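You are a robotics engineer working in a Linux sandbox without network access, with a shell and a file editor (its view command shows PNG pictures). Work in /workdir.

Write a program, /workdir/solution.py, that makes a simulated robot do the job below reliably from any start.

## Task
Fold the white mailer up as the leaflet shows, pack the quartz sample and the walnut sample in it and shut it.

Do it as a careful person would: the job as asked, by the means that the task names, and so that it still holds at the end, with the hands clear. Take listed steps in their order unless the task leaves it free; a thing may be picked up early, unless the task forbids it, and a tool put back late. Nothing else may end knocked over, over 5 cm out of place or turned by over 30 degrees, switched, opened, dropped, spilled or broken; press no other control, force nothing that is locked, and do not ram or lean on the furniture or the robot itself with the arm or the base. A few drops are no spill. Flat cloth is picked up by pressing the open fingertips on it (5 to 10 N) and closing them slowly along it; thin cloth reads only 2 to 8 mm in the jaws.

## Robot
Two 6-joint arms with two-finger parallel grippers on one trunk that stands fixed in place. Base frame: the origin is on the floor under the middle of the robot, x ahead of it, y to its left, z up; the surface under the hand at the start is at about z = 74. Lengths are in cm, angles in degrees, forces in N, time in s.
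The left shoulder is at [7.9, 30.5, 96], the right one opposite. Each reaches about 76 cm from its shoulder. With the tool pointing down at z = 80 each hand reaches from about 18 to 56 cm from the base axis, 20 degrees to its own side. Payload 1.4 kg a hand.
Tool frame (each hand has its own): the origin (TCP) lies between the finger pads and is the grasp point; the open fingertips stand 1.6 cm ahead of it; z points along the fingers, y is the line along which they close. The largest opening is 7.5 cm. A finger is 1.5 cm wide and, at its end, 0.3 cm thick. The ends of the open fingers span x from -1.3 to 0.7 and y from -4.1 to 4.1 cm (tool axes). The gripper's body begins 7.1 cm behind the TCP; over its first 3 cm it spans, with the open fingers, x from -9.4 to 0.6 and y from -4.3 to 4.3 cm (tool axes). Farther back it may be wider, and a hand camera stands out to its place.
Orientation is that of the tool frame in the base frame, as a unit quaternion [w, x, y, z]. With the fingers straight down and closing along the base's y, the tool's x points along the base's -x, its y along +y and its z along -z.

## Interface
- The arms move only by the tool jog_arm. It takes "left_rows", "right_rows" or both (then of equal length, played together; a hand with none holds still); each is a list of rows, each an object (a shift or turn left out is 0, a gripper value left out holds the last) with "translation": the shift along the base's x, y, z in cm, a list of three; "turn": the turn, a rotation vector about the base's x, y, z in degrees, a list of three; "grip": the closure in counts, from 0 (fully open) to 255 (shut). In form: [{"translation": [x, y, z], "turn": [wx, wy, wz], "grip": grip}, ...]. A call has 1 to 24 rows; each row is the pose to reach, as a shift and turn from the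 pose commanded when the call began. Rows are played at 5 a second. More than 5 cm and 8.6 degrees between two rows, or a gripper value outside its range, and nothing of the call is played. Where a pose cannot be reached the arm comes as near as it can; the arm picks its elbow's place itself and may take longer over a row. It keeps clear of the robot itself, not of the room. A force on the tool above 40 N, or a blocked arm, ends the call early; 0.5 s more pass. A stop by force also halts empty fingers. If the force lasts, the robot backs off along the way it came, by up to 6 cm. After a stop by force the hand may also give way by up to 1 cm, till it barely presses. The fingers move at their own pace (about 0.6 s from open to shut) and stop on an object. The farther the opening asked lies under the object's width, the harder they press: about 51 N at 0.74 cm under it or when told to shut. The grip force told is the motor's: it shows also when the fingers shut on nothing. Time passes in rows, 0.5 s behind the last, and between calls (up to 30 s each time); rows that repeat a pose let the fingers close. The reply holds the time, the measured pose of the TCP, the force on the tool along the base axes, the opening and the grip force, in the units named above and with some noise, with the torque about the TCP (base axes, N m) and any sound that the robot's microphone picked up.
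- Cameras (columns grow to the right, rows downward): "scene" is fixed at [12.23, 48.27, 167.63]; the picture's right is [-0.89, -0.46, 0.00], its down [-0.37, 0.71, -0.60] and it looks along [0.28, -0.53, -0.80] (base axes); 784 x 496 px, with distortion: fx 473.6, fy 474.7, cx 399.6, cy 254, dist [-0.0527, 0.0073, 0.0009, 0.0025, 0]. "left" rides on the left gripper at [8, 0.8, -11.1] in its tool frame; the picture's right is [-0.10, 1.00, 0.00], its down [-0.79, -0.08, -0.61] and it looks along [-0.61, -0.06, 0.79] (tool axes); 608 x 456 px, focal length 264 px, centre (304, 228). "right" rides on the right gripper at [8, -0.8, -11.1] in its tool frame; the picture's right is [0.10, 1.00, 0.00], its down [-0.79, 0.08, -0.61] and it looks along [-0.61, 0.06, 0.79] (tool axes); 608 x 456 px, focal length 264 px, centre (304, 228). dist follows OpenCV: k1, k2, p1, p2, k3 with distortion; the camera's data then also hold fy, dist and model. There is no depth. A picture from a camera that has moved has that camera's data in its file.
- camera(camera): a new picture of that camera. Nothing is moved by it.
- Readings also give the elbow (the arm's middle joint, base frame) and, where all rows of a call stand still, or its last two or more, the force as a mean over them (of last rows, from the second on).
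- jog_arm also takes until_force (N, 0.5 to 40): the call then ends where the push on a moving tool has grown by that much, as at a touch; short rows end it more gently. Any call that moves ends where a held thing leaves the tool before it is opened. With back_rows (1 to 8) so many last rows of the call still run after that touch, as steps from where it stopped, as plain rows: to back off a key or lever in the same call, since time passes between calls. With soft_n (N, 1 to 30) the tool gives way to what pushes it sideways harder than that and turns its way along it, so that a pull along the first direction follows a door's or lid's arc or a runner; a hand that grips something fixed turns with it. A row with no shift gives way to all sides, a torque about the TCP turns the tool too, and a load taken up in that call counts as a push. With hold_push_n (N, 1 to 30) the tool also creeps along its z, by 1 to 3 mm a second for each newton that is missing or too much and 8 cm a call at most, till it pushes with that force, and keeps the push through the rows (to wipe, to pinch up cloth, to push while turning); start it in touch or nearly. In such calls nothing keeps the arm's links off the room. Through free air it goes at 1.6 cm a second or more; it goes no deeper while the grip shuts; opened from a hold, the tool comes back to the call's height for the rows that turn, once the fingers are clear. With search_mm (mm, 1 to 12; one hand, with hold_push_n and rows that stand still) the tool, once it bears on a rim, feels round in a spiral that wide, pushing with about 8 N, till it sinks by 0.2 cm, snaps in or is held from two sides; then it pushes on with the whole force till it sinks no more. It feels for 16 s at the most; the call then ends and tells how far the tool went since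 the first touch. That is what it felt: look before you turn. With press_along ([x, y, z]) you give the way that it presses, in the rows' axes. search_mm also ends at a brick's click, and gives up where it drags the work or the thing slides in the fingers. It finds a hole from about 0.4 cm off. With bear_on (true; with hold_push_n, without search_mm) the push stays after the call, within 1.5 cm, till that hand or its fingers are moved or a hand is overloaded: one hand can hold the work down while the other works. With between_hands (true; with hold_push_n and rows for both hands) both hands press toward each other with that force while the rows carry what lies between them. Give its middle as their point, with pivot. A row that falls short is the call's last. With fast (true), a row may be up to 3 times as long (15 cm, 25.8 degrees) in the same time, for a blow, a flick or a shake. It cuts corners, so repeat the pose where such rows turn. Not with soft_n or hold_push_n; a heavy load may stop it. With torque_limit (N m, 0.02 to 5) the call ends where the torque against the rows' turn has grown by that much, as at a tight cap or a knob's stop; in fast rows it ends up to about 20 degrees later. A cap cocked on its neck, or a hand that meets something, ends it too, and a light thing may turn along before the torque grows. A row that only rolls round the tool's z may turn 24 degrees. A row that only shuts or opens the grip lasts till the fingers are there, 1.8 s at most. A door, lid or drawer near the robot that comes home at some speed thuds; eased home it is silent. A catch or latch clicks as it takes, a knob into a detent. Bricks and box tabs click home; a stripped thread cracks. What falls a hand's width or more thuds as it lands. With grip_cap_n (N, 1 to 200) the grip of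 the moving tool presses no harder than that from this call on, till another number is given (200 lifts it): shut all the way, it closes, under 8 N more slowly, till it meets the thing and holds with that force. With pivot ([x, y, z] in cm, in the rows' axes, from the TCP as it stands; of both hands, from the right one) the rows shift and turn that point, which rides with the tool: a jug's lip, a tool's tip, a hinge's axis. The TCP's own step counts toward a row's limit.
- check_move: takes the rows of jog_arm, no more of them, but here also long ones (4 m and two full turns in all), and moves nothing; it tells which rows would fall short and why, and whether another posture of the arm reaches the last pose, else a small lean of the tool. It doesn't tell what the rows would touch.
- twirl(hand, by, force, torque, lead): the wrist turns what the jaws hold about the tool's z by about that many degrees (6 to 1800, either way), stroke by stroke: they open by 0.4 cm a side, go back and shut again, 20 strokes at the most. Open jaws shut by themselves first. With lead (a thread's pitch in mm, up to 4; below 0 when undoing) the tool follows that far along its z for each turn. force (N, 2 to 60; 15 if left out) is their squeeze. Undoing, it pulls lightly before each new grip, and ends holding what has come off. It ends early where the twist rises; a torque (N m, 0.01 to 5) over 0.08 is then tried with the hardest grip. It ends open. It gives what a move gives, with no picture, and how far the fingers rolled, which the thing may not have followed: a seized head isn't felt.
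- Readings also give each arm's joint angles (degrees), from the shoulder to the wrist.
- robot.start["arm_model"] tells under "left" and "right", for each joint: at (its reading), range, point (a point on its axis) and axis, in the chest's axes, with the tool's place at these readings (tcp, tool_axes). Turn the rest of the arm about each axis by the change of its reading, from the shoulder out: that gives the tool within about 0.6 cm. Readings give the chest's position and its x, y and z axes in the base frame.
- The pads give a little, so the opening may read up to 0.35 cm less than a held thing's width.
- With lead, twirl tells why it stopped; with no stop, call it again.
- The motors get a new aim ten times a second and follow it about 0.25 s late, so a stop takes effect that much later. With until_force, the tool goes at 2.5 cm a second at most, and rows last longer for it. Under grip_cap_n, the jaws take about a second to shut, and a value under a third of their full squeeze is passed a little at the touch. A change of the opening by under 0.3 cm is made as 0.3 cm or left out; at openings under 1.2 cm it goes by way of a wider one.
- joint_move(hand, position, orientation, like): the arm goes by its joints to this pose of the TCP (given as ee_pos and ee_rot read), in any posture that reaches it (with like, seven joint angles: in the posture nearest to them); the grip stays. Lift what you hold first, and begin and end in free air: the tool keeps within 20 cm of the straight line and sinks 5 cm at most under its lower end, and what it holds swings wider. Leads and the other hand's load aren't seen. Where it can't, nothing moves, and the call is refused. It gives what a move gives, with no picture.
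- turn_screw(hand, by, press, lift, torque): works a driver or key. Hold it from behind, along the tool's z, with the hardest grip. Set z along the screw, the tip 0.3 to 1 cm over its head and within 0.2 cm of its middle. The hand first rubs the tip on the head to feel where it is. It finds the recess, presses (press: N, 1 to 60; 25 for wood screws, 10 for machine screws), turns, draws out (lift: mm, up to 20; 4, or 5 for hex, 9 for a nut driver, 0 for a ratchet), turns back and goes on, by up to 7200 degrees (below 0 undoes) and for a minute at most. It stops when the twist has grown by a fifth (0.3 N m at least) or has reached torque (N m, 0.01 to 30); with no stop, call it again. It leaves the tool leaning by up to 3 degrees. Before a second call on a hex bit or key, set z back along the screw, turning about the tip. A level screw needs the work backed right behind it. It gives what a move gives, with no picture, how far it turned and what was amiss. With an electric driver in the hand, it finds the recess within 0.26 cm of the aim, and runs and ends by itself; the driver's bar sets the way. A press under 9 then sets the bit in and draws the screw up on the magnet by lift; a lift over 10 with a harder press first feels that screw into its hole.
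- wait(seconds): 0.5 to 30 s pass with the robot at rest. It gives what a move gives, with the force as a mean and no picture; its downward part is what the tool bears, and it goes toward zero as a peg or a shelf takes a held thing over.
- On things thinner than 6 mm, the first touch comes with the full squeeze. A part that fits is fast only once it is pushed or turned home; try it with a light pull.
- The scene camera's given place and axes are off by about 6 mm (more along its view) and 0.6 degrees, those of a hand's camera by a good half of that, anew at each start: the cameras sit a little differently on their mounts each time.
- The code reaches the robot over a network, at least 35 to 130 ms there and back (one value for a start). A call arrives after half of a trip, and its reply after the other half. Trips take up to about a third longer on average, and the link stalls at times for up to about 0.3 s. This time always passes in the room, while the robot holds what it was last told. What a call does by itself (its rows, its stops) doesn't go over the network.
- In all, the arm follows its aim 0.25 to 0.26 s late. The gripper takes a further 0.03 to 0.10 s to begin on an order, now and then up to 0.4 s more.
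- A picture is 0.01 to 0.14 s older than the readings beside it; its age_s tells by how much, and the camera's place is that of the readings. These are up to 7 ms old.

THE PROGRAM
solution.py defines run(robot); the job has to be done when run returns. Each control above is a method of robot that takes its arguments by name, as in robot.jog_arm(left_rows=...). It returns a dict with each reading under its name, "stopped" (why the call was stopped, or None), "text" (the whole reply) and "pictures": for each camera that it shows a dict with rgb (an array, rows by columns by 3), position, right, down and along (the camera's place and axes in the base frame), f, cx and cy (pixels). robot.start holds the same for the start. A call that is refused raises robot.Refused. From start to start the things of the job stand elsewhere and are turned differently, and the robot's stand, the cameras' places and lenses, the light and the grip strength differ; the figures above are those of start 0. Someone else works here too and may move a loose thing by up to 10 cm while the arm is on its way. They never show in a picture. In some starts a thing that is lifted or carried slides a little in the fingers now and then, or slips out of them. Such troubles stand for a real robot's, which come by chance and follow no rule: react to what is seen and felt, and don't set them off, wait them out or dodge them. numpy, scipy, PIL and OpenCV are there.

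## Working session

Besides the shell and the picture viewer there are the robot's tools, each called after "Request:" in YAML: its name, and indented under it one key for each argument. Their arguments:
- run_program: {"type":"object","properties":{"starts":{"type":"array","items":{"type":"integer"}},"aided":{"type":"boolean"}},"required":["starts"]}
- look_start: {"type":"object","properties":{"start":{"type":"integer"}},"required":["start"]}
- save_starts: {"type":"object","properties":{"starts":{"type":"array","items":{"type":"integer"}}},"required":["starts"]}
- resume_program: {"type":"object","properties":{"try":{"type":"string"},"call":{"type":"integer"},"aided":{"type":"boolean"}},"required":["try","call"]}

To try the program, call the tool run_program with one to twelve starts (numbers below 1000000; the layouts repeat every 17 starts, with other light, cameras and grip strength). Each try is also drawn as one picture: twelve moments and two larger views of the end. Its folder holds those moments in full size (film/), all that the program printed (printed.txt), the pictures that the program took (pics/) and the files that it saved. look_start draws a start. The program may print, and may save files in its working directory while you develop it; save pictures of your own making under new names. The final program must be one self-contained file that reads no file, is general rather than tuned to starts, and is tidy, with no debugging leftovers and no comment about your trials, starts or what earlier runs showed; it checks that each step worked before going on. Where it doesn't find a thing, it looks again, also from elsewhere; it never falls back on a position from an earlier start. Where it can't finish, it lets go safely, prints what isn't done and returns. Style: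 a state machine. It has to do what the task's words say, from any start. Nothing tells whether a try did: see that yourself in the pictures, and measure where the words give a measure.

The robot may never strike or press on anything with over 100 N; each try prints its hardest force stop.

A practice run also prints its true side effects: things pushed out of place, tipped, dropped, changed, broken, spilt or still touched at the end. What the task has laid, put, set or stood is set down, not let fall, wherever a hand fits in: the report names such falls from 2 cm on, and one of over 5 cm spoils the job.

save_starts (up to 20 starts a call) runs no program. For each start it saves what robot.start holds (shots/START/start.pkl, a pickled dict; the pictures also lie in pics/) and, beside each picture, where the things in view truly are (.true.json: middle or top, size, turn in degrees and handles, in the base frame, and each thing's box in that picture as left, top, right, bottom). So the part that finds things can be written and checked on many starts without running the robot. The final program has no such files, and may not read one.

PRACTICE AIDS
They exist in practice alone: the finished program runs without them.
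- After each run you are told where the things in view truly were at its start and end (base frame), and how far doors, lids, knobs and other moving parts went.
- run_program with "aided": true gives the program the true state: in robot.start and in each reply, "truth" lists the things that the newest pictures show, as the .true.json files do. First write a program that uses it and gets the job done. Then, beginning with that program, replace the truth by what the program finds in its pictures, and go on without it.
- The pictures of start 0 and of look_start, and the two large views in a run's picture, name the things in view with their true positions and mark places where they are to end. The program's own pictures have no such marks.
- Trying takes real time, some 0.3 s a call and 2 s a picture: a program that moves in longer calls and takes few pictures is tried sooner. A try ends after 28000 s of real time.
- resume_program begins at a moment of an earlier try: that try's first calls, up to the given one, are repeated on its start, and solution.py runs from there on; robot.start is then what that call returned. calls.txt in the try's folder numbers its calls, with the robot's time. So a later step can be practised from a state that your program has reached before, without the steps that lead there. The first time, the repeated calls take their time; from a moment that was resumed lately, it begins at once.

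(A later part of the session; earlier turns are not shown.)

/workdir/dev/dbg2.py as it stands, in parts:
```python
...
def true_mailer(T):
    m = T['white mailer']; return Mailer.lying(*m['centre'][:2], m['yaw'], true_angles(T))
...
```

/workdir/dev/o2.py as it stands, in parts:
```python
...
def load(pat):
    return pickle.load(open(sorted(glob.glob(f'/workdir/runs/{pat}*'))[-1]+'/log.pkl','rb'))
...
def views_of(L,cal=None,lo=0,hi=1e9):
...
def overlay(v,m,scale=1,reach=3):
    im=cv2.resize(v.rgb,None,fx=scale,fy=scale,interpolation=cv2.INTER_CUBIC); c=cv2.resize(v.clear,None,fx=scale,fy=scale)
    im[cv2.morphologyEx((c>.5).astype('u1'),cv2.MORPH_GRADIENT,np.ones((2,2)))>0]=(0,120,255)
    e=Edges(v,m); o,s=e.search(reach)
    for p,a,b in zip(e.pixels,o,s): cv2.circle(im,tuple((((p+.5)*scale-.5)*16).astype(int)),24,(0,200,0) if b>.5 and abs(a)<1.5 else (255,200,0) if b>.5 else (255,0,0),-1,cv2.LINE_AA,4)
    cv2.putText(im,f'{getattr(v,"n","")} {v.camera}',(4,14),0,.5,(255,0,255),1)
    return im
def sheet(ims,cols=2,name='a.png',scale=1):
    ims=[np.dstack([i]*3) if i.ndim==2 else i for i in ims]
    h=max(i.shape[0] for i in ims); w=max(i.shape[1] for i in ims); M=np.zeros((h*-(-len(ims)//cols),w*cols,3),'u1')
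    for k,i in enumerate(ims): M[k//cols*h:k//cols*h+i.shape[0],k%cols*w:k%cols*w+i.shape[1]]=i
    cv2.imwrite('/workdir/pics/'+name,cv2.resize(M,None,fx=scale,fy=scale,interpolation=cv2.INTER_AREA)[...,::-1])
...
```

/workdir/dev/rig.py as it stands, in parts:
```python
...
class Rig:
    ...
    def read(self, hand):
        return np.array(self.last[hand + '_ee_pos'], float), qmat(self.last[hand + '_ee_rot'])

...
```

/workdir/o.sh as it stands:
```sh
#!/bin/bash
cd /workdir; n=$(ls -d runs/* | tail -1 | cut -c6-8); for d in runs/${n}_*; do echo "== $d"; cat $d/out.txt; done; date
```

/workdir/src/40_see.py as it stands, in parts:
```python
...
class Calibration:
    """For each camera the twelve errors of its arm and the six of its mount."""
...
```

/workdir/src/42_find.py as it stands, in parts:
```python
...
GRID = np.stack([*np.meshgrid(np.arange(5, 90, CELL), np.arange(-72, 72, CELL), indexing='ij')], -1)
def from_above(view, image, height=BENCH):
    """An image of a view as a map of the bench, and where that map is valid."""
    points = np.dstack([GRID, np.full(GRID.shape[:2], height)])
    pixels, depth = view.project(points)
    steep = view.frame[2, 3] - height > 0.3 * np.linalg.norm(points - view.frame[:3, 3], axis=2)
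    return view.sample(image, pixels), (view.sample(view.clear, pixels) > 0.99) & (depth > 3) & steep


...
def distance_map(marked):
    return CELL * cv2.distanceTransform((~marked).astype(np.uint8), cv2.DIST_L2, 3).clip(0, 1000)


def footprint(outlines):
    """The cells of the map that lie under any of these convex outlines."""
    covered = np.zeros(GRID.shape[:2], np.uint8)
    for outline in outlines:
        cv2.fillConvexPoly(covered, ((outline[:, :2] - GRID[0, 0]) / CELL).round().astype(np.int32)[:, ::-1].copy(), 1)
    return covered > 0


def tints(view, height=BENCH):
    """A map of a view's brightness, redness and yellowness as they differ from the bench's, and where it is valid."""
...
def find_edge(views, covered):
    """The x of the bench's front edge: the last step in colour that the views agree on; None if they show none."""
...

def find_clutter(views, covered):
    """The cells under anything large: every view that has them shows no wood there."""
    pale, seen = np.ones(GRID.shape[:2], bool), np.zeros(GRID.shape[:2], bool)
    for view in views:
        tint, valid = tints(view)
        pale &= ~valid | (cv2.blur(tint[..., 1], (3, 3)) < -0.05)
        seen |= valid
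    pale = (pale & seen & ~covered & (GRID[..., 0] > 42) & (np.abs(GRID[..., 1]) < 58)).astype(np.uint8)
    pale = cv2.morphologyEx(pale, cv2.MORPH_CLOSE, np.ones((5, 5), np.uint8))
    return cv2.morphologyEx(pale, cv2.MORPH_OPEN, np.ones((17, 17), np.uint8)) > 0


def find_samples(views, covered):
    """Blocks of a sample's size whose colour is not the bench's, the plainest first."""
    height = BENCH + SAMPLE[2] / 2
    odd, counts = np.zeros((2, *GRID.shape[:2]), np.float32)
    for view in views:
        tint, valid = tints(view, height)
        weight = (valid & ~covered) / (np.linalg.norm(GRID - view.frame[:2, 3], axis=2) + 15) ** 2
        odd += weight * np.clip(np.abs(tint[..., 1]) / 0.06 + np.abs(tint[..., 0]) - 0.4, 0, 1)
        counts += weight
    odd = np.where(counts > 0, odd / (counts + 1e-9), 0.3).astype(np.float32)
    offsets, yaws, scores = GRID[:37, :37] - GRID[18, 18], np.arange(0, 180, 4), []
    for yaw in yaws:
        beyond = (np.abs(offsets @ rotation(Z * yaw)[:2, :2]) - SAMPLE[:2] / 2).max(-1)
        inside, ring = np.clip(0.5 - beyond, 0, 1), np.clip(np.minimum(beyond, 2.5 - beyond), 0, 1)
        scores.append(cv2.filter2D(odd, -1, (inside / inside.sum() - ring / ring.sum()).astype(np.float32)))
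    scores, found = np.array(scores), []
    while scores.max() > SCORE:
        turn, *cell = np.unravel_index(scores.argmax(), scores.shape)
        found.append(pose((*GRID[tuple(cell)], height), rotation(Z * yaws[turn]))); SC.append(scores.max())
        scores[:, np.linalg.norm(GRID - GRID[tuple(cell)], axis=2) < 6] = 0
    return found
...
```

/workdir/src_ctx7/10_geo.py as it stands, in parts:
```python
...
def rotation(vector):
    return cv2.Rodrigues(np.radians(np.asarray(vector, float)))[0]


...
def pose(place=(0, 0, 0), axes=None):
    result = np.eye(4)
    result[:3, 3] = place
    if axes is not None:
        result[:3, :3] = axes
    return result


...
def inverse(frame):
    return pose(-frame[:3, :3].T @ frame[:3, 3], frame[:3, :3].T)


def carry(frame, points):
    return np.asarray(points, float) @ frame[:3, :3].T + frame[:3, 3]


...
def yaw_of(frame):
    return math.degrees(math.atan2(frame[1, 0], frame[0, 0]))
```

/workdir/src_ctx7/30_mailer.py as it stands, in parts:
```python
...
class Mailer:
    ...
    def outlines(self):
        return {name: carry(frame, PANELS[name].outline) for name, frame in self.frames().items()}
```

Request:
run_program:
  starts: [3,10,13,2]
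  aided: true

```text
start 3: the program ran to its end; ended at 130 s after 65 calls; force stops 0; side effects: none; picture: runs/050_start3/film.png
truly, at the start (base frame, cm): white mailer middle [43.6, -1.7, 74.1], turned -167.0 degrees; quartz sample middle [47.6, 28.5, 74.9], turned 165.0 degrees; white mailer inside top [43.6, -2.1, 74.3], turned -167.0 degrees; walnut sample middle [44.5, -50.4, 74.9], turned -176.0 degrees; white mailer tuck flap middle [49.4, -26.8, 74.1], turned to -0.0 degrees (shut 90.0, open 0.0); white mailer right lid wing middle [36.8, -21.2, 74.1], turned to 0.0 degrees (shut 90.0, open 0.0)
truly, at the end (base frame, cm): white mailer middle [43.6, -1.7, 74.1], turned -167.0 degrees; quartz sample middle [47.6, 28.5, 74.9], turned 165.0 degrees; white mailer inside top [43.6, -2.1, 74.3], turned -167.0 degrees; walnut sample middle [44.5, -50.4, 74.9], turned -176.0 degrees; white mailer right lid wing middle [36.8, -21.2, 74.1], turned to 0.0 degrees (shut 90.0, open 0.0); white mailer tuck flap middle [49.4, -26.8, 74.1], turned to -0.0 degrees (shut 90.0, open 0.0); white mailer right back ear middle [33.8, -12.9, 74.1], turned to 0.0 degrees (shut 90.0, open 0.0); white mailer lid middle [47.5, -18.7, 74.1], turned to -0.0 degrees (shut 90.0, open 0.0); white mailer right inner wall middle [24.2, -6.2, 74.1], turned to -0.0 degrees (shut 90.0, open 0.0); white mailer right wall top middle [27.5, -5.5, 74.1], turned to -0.0 degrees (shut 90.0, open 0.0); white mailer back wall middle [45.6, -10.3, 74.1], turned to -0.0 degrees (shut 90.0, open 0.0); white mailer right outer wall middle [30.9, -4.7, 74.1], turned to -0.0 degrees (shut 90.0, open 0.0); white mailer right front ear middle [29.9, 4.0, 74.1], turned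 to -0.0 degrees (shut 90.0, open 0.0); white mailer front wall middle [41.6, 6.8, 74.1], turned to 0.0 degrees (shut 90.0, open 0.0)
truly, parts that move: white mailer tuck flap turns from 90 (shut) to 0 (open) degrees: -0 at the start, -0 to -0 on the way, -0 at the end; white mailer right lid wing turns from 90 (shut) to 0 (open) degrees: 0 at the start, 0 to 0 on the way, 0 at the end; white mailer lid turns from 90 (shut) to 0 (open) degrees: -0 at the start, -0 to -0 on the way, -0 at the end; white mailer right back ear turns from 90 (shut) to 0 (open) degrees: 0 at the start, 0 to 0 on the way, 0 at the end; white mailer back wall turns from 90 (shut) to 0 (open) degrees: -0 at the start, -0 to -0 on the way, -0 at the end; white mailer left lid wing turns from 90 (shut) to 0 (open) degrees: 0 at the start, 0 to 0 on the way, 0 at the end; white mailer front wall turns from 90 (shut) to 0 (open) degrees: 0 at the start, 0 to 0 on the way, 0 at the end; white mailer left front ear turns from 90 (shut) to 0 (open) degrees: -0 at the start, -0 to -0 on the way, -0 at the end

start 10: the program ran to its end; ended at 119 s after 63 calls; force stops 0; side effects: none; picture: runs/050_start10/film.png
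truly, at the start (base frame, cm): white mailer middle [31.3, -10.9, 74.1], turned -129.0 degrees; quartz sample middle [33.0, 28.2, 74.9], turned 170.0 degrees; white mailer inside top [31.7, -11.1, 74.3], turned -129.0 degrees; walnut sample middle [26.2, -50.2, 74.9], turned -145.0 degrees; white mailer right lid wing middle [37.9, -30.5, 74.1], turned to 0.0 degrees (shut 90.0, open 0.0); white mailer right back ear middle [30.5, -25.7, 74.1], turned to 0.0 degrees (shut 90.0, open 0.0); white mailer lid middle [44.9, -21.9, 74.1], turned to -0.0 degrees (shut 90.0, open 0.0); white mailer back wall middle [38.2, -16.5, 74.1], turned to -0.0 degrees (shut 90.0, open 0.0); white mailer right outer wall middle [23.1, -21.0, 74.1], turned to -0.0 degrees (shut 90.0, open 0.0); white mailer right wall top middle [20.9, -23.7, 74.1], turned to 0.0 degrees (shut 90.0, open 0.0); white mailer right inner wall middle [18.8, -26.3, 74.1], turned to 0.0 degrees (shut 90.0, open 0.0); white mailer tuck flap middle [51.3, -27.1, 74.1], turned to -0.0 degrees (shut 90.0, open 0.0); white mailer right front ear middle [17.0, -14.7, 74.1], turned to -0.0 degrees (shut 90.0, open 0.0); white mailer left lid wing middle [51.9, -13.4, 74.1], turned to 0.0 degrees (shut 90.0, open 0.0); white mailer left back ear middle [45.6, -7.1, 74.1], turned to 0.0 degrees (shut 90.0, open 0.0); white mailer front wall middle [24.5, -5.3, 74.1], turned to 0.0 degrees (shut 90.0, open 0.0)
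truly, at the end (base frame, cm): white mailer middle [31.3, -10.9, 74.1], turned -129.0 degrees; quartz sample middle [33.0, 28.2, 74.9], turned 170.0 degrees; white mailer inside top [31.7, -11.1, 74.3], turned -129.0 degrees; walnut sample middle [26.2, -50.2, 74.9], turned -145.0 degrees; white mailer right lid wing middle [37.9, -30.5, 74.1], turned to 0.0 degrees (shut 90.0, open 0.0); white mailer right back ear middle [30.5, -25.7, 74.1], turned to 0.0 degrees (shut 90.0, open 0.0); white mailer right inner wall middle [18.8, -26.3, 74.1], turned to 0.0 degrees (shut 90.0, open 0.0); white mailer right wall top middle [20.9, -23.7, 74.1], turned to 0.0 degrees (shut 90.0, open 0.0); white mailer right outer wall middle [23.1, -21.0, 74.1], turned to -0.0 degrees (shut 90.0, open 0.0); white mailer lid middle [44.9, -21.9, 74.1], turned to -0.0 degrees (shut 90.0, open 0.0); white mailer back wall middle [38.2, -16.5, 74.1], turned to -0.0 degrees (shut 90.0, open 0.0); white mailer tuck flap middle [51.3, -27.1, 74.1], turned to -0.0 degrees (shut 90.0, open 0.0); white mailer right front ear middle [17.0, -14.7, 74.1], turned to -0.0 degrees (shut 90.0, open 0.0); white mailer front wall middle [24.5, -5.3, 74.1], turned to 0.0 degrees (shut 90.0, open 0.0); mailer leaflet middle [69.3, -50.8, 87.3], turned -103.0 degrees; white mailer left lid wing middle [51.9, -13.4, 74.1], turned to 0.0 degrees (shut 90.0, open 0.0)
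truly, parts that move: white mailer right lid wing turns from 90 (shut) to 0 (open) degrees: 0 at the start, 0 to 0 on the way, 0 at the end; white mailer right back ear turns from 90 (shut) to 0 (open) degrees: 0 at the start, 0 to 0 on the way, 0 at the end; white mailer lid turns from 90 (shut) to 0 (open) degrees: -0 at the start, -0 to -0 on the way, -0 at the end; white mailer back wall turns from 90 (shut) to 0 (open) degrees: -0 at the start, -0 to -0 on the way, -0 at the end; white mailer right outer wall turns from 90 (shut) to 0 (open) degrees: -0 at the start, -0 to -0 on the way, -0 at the end; white mailer right wall top turns from 90 (shut) to 0 (open) degrees: 0 at the start, 0 to 0 on the way, 0 at the end; white mailer right inner wall turns from 90 (shut) to 0 (open) degrees: 0 at the start, 0 to 0 on the way, 0 at the end; white mailer tuck flap turns from 90 (shut) to 0 (open) degrees: -0 at the start, -0 to -0 on the way, -0 at the end

start 13: the program ran to its end; ended at 119 s after 64 calls; force stops 0; side effects: none; picture: runs/050_start13/film.png
truly, at the start (base frame, cm): white mailer middle [44.4, -20.4, 74.1], turned -60.0 degrees; quartz sample middle [48.6, 5.9, 74.9], turned -73.0 degrees; white mailer inside top [44.7, -20.2, 74.3], turned -60.0 degrees; walnut sample middle [42.7, -53.8, 74.9], turned -155.0 degrees; white mailer front wall middle [36.7, -24.8, 74.1], turned to 0.0 degrees (shut 90.0, open 0.0); white mailer left front ear middle [30.9, -14.3, 74.1], turned to -0.0 degrees (shut 90.0, open 0.0); white mailer right front ear middle [42.8, -35.2, 74.1], turned to -0.0 degrees (shut 90.0, open 0.0); white mailer left outer wall middle [37.9, -9.2, 74.1], turned to -0.0 degrees (shut 90.0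, open 0.0); white mailer left wall top middle [36.2, -6.1, 74.1], turned to 0.0 degrees (shut 90.0, open 0.0); white mailer right outer wall middle [50.8, -31.7, 74.1], turned to -0.0 degrees (shut 90.0, open 0.0); white mailer left inner wall middle [34.5, -3.2, 74.1], turned to 0.0 degrees (shut 90.0, open 0.0); white mailer right wall top middle [52.5, -34.8, 74.1], turned to 0.0 degrees (shut 90.0, open 0.0); white mailer back wall middle [52.0, -16.1, 74.1], turned to -0.0 degrees (shut 90.0, open 0.0); white mailer left back ear middle [45.9, -5.7, 74.1], turned to 0.0 degrees (shut 90.0, open 0.0); white mailer right inner wall middle [54.2, -37.7, 74.1], turned to 0.0 degrees (shut 90.0, open 0.0); white mailer right back ear middle [57.8, -26.6, 74.1], turned to 0.0 degrees (shut 90.0, open 0.0)
truly, at the end (base frame, cm): white mailer middle [44.4, -20.4, 74.1], turned -60.0 degrees; quartz sample middle [48.6, 5.9, 74.9], turned -73.0 degrees; white mailer inside top [44.7, -20.2, 74.3], turned -60.0 degrees; walnut sample middle [42.7, -53.8, 74.9], turned -155.0 degrees; white mailer right front ear middle [42.8, -35.2, 74.1], turned to -0.0 degrees (shut 90.0, open 0.0); white mailer front wall middle [36.7, -24.8, 74.1], turned to 0.0 degrees (shut 90.0, open 0.0); white mailer right outer wall middle [50.8, -31.7, 74.1], turned to -0.0 degrees (shut 90.0, open 0.0); white mailer right wall top middle [52.5, -34.8, 74.1], turned to 0.0 degrees (shut 90.0, open 0.0); white mailer right inner wall middle [54.2, -37.7, 74.1], turned to 0.0 degrees (shut 90.0, open 0.0); white mailer left front ear middle [30.9, -14.3, 74.1], turned to -0.0 degrees (shut 90.0, open 0.0); white mailer right back ear middle [57.8, -26.6, 74.1], turned to 0.0 degrees (shut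 90.0, open 0.0); white mailer left outer wall middle [37.9, -9.2, 74.1], turned to -0.0 degrees (shut 90.0, open 0.0); white mailer back wall middle [52.0, -16.1, 74.1], turned to -0.0 degrees (shut 90.0, open 0.0); white mailer left wall top middle [36.2, -6.1, 74.1], turned to 0.0 degrees (shut 90.0, open 0.0)
truly, parts that move: white mailer front wall turns from 90 (shut) to 0 (open) degrees: 0 at the start, 0 to 0 on the way, 0 at the end; white mailer left front ear turns from 90 (shut) to 0 (open) degrees: -0 at the start, -0 to -0 on the way, -0 at the end; white mailer right front ear turns from 90 (shut) to 0 (open) degrees: -0 at the start, -0 to -0 on the way, -0 at the end; white mailer left outer wall turns from 90 (shut) to 0 (open) degrees: -0 at the start, -0 to -0 on the way, -0 at the end; white mailer left wall top turns from 90 (shut) to 0 (open) degrees: 0 at the start, 0 to 0 on the way, 0 at the end; white mailer right outer wall turns from 90 (shut) to 0 (open) degrees: -0 at the start, -0 to -0 on the way, -0 at the end; white mailer left inner wall turns from 90 (shut) to 0 (open) degrees: 0 at the start, 0 to 0 on the way, 0 at the end; white mailer right wall top turns from 90 (shut) to 0 (open) degrees: 0 at the start, 0 to 0 on the way, 0 at the end

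start 2: the program ran to its end; ended at 114 s after 64 calls; force stops 0; side effects: none; picture: runs/050_start2/film.png
truly, at the start (base frame, cm): white mailer middle [53.5, 13.6, 74.1], turned 126.0 degrees; quartz sample middle [28.4, 30.8, 74.9], turned 176.0 degrees; white mailer inside top [53.2, 13.4, 74.3], turned 126.0 degrees; walnut sample middle [45.6, -16.3, 74.9], turned 115.0 degrees; white mailer tuck flap middle [32.8, -1.7, 74.1], turned to -0.0 degrees (shut 90.0, open 0.0); white mailer lid middle [39.5, 3.2, 74.1], turned to -0.0 degrees (shut 90.0, open 0.0); white mailer right lid wing middle [32.9, 12.1, 74.1], turned to 0.0 degrees (shut 90.0, open 0.0); white mailer left lid wing middle [46.0, -5.6, 74.1], turned to 0.0 degrees (shut 90.0, open 0.0); white mailer right inner wall middle [41.7, 29.6, 74.1], turned to 0.0 degrees (shut 90.0, open 0.0); white mailer right back ear middle [39.5, 18.1, 74.1], turned to 0.0 degrees (shut 90.0, open 0.0); white mailer right wall top middle [43.8, 26.9, 74.1], turned to 0.0 degrees (shut 90.0, open 0.0); white mailer right outer wall middle [45.8, 24.1, 74.1], turned to -0.0 degrees (shut 90.0, open 0.0); white mailer back wall middle [46.4, 8.4, 74.1], turned to -0.0 degrees (shut 90.0, open 0.0); white mailer left back ear middle [53.7, -1.2, 74.1], turned to 0.0 degrees (shut 90.0, open 0.0); white mailer right front ear middle [53.4, 28.4, 74.1], turned to -0.0 degrees (shut 90.0, open 0.0); white mailer left outer wall middle [61.3, 3.1, 74.1], turned to -0.0 degrees (shut 90.0, open 0.0)
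truly, at the end (base frame, cm): white mailer middle [53.5, 13.6, 74.1], turned 126.0 degrees; quartz sample middle [28.4, 30.8, 74.9], turned 176.0 degrees; white mailer inside top [53.2, 13.4, 74.3], turned 126.0 degrees; walnut sample middle [45.6, -16.3, 74.9], turned 115.0 degrees; white mailer right inner wall middle [41.7, 29.6, 74.1], turned to 0.0 degrees (shut 90.0, open 0.0); white mailer right wall top middle [43.8, 26.9, 74.1], turned to 0.0 degrees (shut 90.0, open 0.0); white mailer right outer wall middle [45.8, 24.1, 74.1], turned to -0.0 degrees (shut 90.0, open 0.0); white mailer right back ear middle [39.5, 18.1, 74.1], turned to 0.0 degrees (shut 90.0, open 0.0); white mailer right front ear middle [53.4, 28.4, 74.1], turned to -0.0 degrees (shut 90.0, open 0.0); mailer leaflet middle [68.8, -43.4, 87.3], turned -91.0 degrees
truly, parts that move: white mailer tuck flap turns from 90 (shut) to 0 (open) degrees: -0 at the start, -0 to -0 on the way, -0 at the end; white mailer lid turns from 90 (shut) to 0 (open) degrees: -0 at the start, -0 to -0 on the way, -0 at the end; white mailer right lid wing turns from 90 (shut) to 0 (open) degrees: 0 at the start, 0 to 0 on the way, 0 at the end; white mailer left lid wing turns from 90 (shut) to 0 (open) degrees: 0 at the start, 0 to 0 on the way, 0 at the end; white mailer right inner wall turns from 90 (shut) to 0 (open) degrees: 0 at the start, 0 to 0 on the way, 0 at the end; white mailer right back ear turns from 90 (shut) to 0 (open) degrees: 0 at the start, 0 to 0 on the way, 0 at the end; white mailer right wall top turns from 90 (shut) to 0 (open) degrees: 0 at the start, 0 to 0 on the way, 0 at the end; white mailer right outer wall turns from 90 (shut) to 0 (open) degrees: -0 at the start,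 -0 to -0 on the way, -0 at the end
```

```bash
cd /workdir && ./o.sh | cut -c1-200; sed -i 's/ & (GRID\[..., 0\] > 42) & (np.abs(GRID\[..., 1\]) < 58))/ \& (GRID[..., 0] > 45))/' src/42_find.py; cat > /tmp/a.py <<'E'
exec(open('/workdir/dev/o2.py').read())
ims=[]
def err(s,t): 
    f=pose(t['centre'],rotation(Z*t['yaw'])); return carry(inverse(f),s[:3,3])[:2].round(1), round((yaw_of(s)-t['yaw']+90)%180-90)
for st in (3,10,13,2):
    L=load(f'050_start{st}'); cal=Calibration(np.array(L[-1]['before']['errors']))
    V=views_of(L,cal); T=V[-4].truth; m=true_mailer(T); cov=distance_map(footprint(m.outlines().values()))<1.5
    A=V[:22]
    t=time.time(); e=find_edge([v for v in A if v.camera!='scene'],cov); e2=find_edge(A[:4],cov); cl=find_clutter(A,cov); SC.clear()
    c2=cov|(distance_map(cl)<3)|(GRID[...,0]<(e or edge)+.5)|(np.abs(GRID[...,1])>64)
    print(st,'edge',e,e2)
    for name,W in (('first',A[:5]),('all',A),('q8',V[22:23]),('q5',V[23:24]),('w8',V[24:25]),('w5',V[25:26])):
        SC.clear(); S=find_samples(W,c2); r=[]
        for s,c in list(zip(S,SC))[:4]:
            n=min(('quartz','walnut'),key=lambda n:np.linalg.norm(s[:3,3]-T[n+' sample']['centre']))
            r.append((n[0],*err(s,T[n+' sample']),round(float(c),2)) if np.linalg.norm(s[:3,3]-T[n+' sample']['centre'])<4 else (s[:2,3],round(float(c),2)))
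        print('  ',name,*r)
    S=[]
    for v in A[:5]:
        p,ok=from_above(v,v.rgb); S.append(np.where(ok[...,None],p,np.nan))
    p=np.nan_to_num(np.nanmedian(np.array(S,float),0)).astype('u1'); p[cl,0]=255;p[cl,1]//=2; ims+=[p[::-1,::-1],cv2.resize(V[22].rgb,(288,216)),cv2.resize(V[24].rgb,(288,216))]
sheet(ims,3)
E
python /tmp/a.py 2>&1 | grep -v -i 'warn\|nanmed'
```

```text
== runs/050_start10
      seen [31.3 -10.8 74.2] y-129.2 t0  (0.95 of 2378)
[50 t=100] seen: [31.3, -10.9, 74.1] y-129.0 t0 
== runs/050_start13
      seen [44.3 -20.6 74.2] y-60.2 t0  (0.94 of 2315)
[51 t=100] seen: [44.4, -20.4, 74.1] y-60.0 t0 
== runs/050_start2
      seen [53.5 13.6 74.2] y126.3 t0  (0.93 of 1771)
[51 t=98] seen: [53.5, 13.6, 74.1] y126.0 t0 
== runs/050_start3
      seen [43.6 -1.7 74.2] y-167.1 t0  (0.96 of 2260)
[52 t=112] seen: [43.6, -1.7, 74.1] y-167.0 t0 
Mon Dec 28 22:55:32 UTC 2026
3 edge 23.427160461695188 23.39051278652003
   first ('w', array([0, 0.1]), -4, 0.72) ('q', array([-0.4, -0.1]), -1, 0.71) (array([89.5, 62.5]), 0.42)
   all ('w', array([0, 0.1]), -4, 0.71) ('q', array([-0.4, -0.1]), -5, 0.65) (array([89.5, 62.5]), 0.42)
   q8 ('q', array([-0.4, -0.1]), -1, 0.87) (array([77.5, 25]), 0.71)
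   q5 ('q', array([-0.4, -0.1]), -1, 0.85) (array([73, 26]), 0.68)
   w8 ('w', array([0, 0.1]), -4, 0.83)
   w5 ('w', array([0, 0.1]), 0, 0.8)
10 edge 18.600139302040034 18.646741796373043
   first ('w', array([0, -0.3]), -7, 0.69) ('q', array([0.1, -0.3]), -2, 0.62)
   all ('w', array([-0.2, -0.7]), -7, 0.64) ('q', array([0.1, -0.3]), -2, 0.59) (array([88, -45]), 0.3)
   q8 ('q', array([-0, 0.2]), 2, 0.72) (array([60, 26.5]), 0.62) (array([69, 61.5]), 0.44) (array([77, 62]), 0.43)
   q5 ('q', array([-0.5, 0.1]), 2, 0.72) (array([56, 27]), 0.6) (array([27.5, 28.5]), 0.3)
   w8 ('w', array([0.3, 0.1]), 1, 0.82) (array([52.5, -37.5]), 0.58)
   w5 ('w', array([0.3, 0.1]), 1, 0.78) (array([46.5, -39.5]), 0.63)
13 edge 28.466528480360846 28.381489210710992
   first ('q', array([-0.6, 0.1]), -3, 0.73) ('w', array([-0.4, -0.1]), -5, 0.71) (array([89.5, -8]), 0.34)
   all ('q', array([-0.6, 0.1]), -3, 0.65) ('w', array([0.3, 0.1]), 3, 0.56) (array([89.5, -8]), 0.32)
   q8 ('q', array([-0.1, -0.1]), -3, 0.76) (array([65.5, -29.5]), 0.47) (array([89.5, -9.5]), 0.42)
   q5 ('q', array([-0.1, -0.1]), -3, 0.75) (array([89.5, -9]), 0.44)
   w8 ('w', array([0.3, 0.1]), -1, 0.79) ('q', array([3.5, -0.1]), -39, 0.35) (array([48, -51.5]), 0.3)
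   w5 ('w', array([0.3, 0.1]), -1, 0.79) (array([65, -47.5]), 0.44)
2 edge 18.436347985594995 18.466959952988923
   first ('q', array([0.4, -0.2]), 4, 0.74) ('w', array([-0.1, 0.2]), -3, 0.65) (array([67, 22.5]), 0.41) (array([89, -13.5]), 0.32)
   all ('q', array([-0.1, -0.7]), 4, 0.69) ('w', array([-0.1, 0.2]), 1, 0.65) (array([89.5, 14]), 0.37) (array([89.5, 6.5]), 0.35)
   q8 ('q', array([0.4, -0.2]), 4, 0.85)
   q5 ('q', array([0.4, -0.2]), 4, 0.81)
   w8 ('w', array([-0.1, 0.2]), 1, 0.83) (array([53.5, -41.5]), 0.58)
   w5 ('w', array([-0.1, 0.2]), 1, 0.82) (array([51.5, -37.5]), 0.62) (array([89.5, -21.5]), 0.39) (array([89.5, -30.5]), 0.32)
```

View /workdir/pics/a.png

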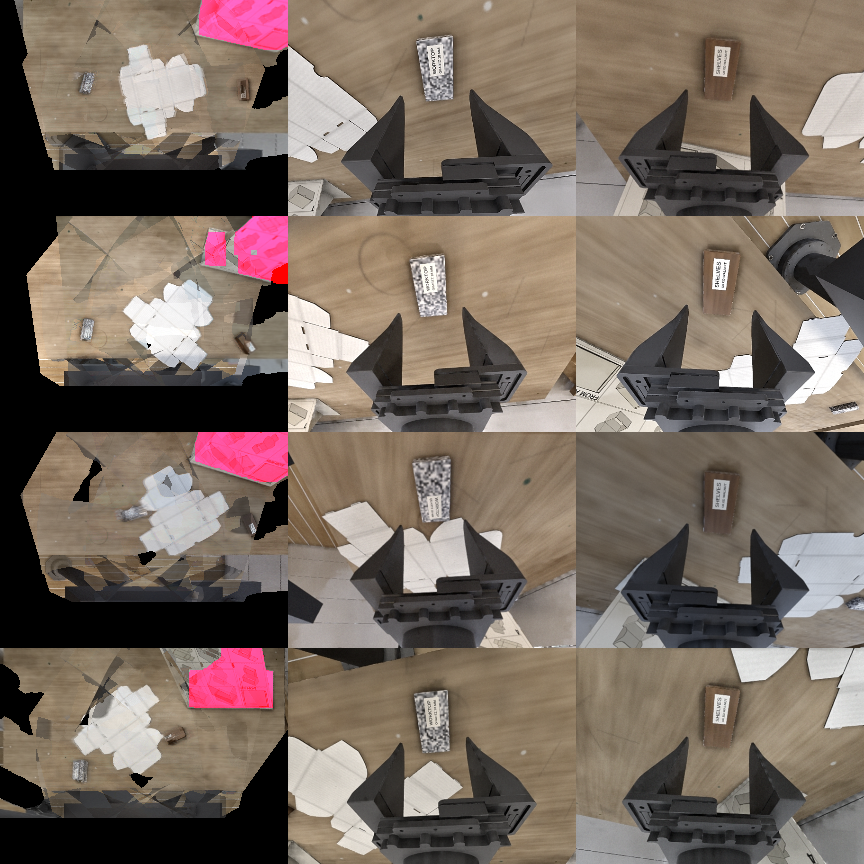

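```bash
cd /workdir && python - <<'E'
s=open('src/42_find.py').read()
a=s.index('def find_clutter'); b=s.index('def find_samples')
s=s[:a]+'''def find_clutter(views, covered):
    """The cells under anything large that stands on the far part of the bench: most views show no wood there."""
    votes = np.zeros(GRID.shape[:2])
    for view in views:
        tint, valid = tints(view)
        votes += valid * np.where(cv2.blur(tint[..., 1], (3, 3)) < -0.05, 1, -1.5)
    pale = ((votes > 0) & ~covered & (GRID[..., 0] > 45)).astype(np.uint8)
    pale = cv2.morphologyEx(pale, cv2.MORPH_CLOSE, np.ones((5, 5), np.uint8))
    return cv2.morphologyEx(pale, cv2.MORPH_OPEN, np.ones((17, 17), np.uint8)) > 0


'''+s[b:]
open('src/42_find.py','w').write(s)
E
cat > /tmp/a.py <<'E'
exec(open('/workdir/dev/o2.py').read())
ims=[]
for st in (3,10,13,2):
    L=load(f'050_start{st}'); cal=Calibration(np.array(L[-1]['before']['errors']))
    V=views_of(L,cal); T=V[-4].truth; m=true_mailer(T); cov=distance_map(footprint(m.outlines().values()))<1.5
    r=[]
    for A in (views_of(L,None)[:5],V[:22]):
        cl=find_clutter(A,cov); S=[]
        for v in A[:5]:
            p,ok=from_above(v,v.rgb); S.append(np.where(ok[...,None],p,np.nan))
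        p=np.nan_to_num(np.nanmedian(np.array(S,float),0)).astype('u1'); p[cl,0]=255;p[cl,1]//=2; r.append(p[::-1,::-1])
    ims.append(np.vstack(r))
a=np.hstack(ims); b=np.hstack([overlay(V[22],m),overlay(V[24],m)])[:,:a.shape[1]]
sheet([np.vstack([a,b])],1)
E
python /tmp/a.py 2>&1 | grep -v -i 'warn\|nanmed'
```

```text
(no output)
```

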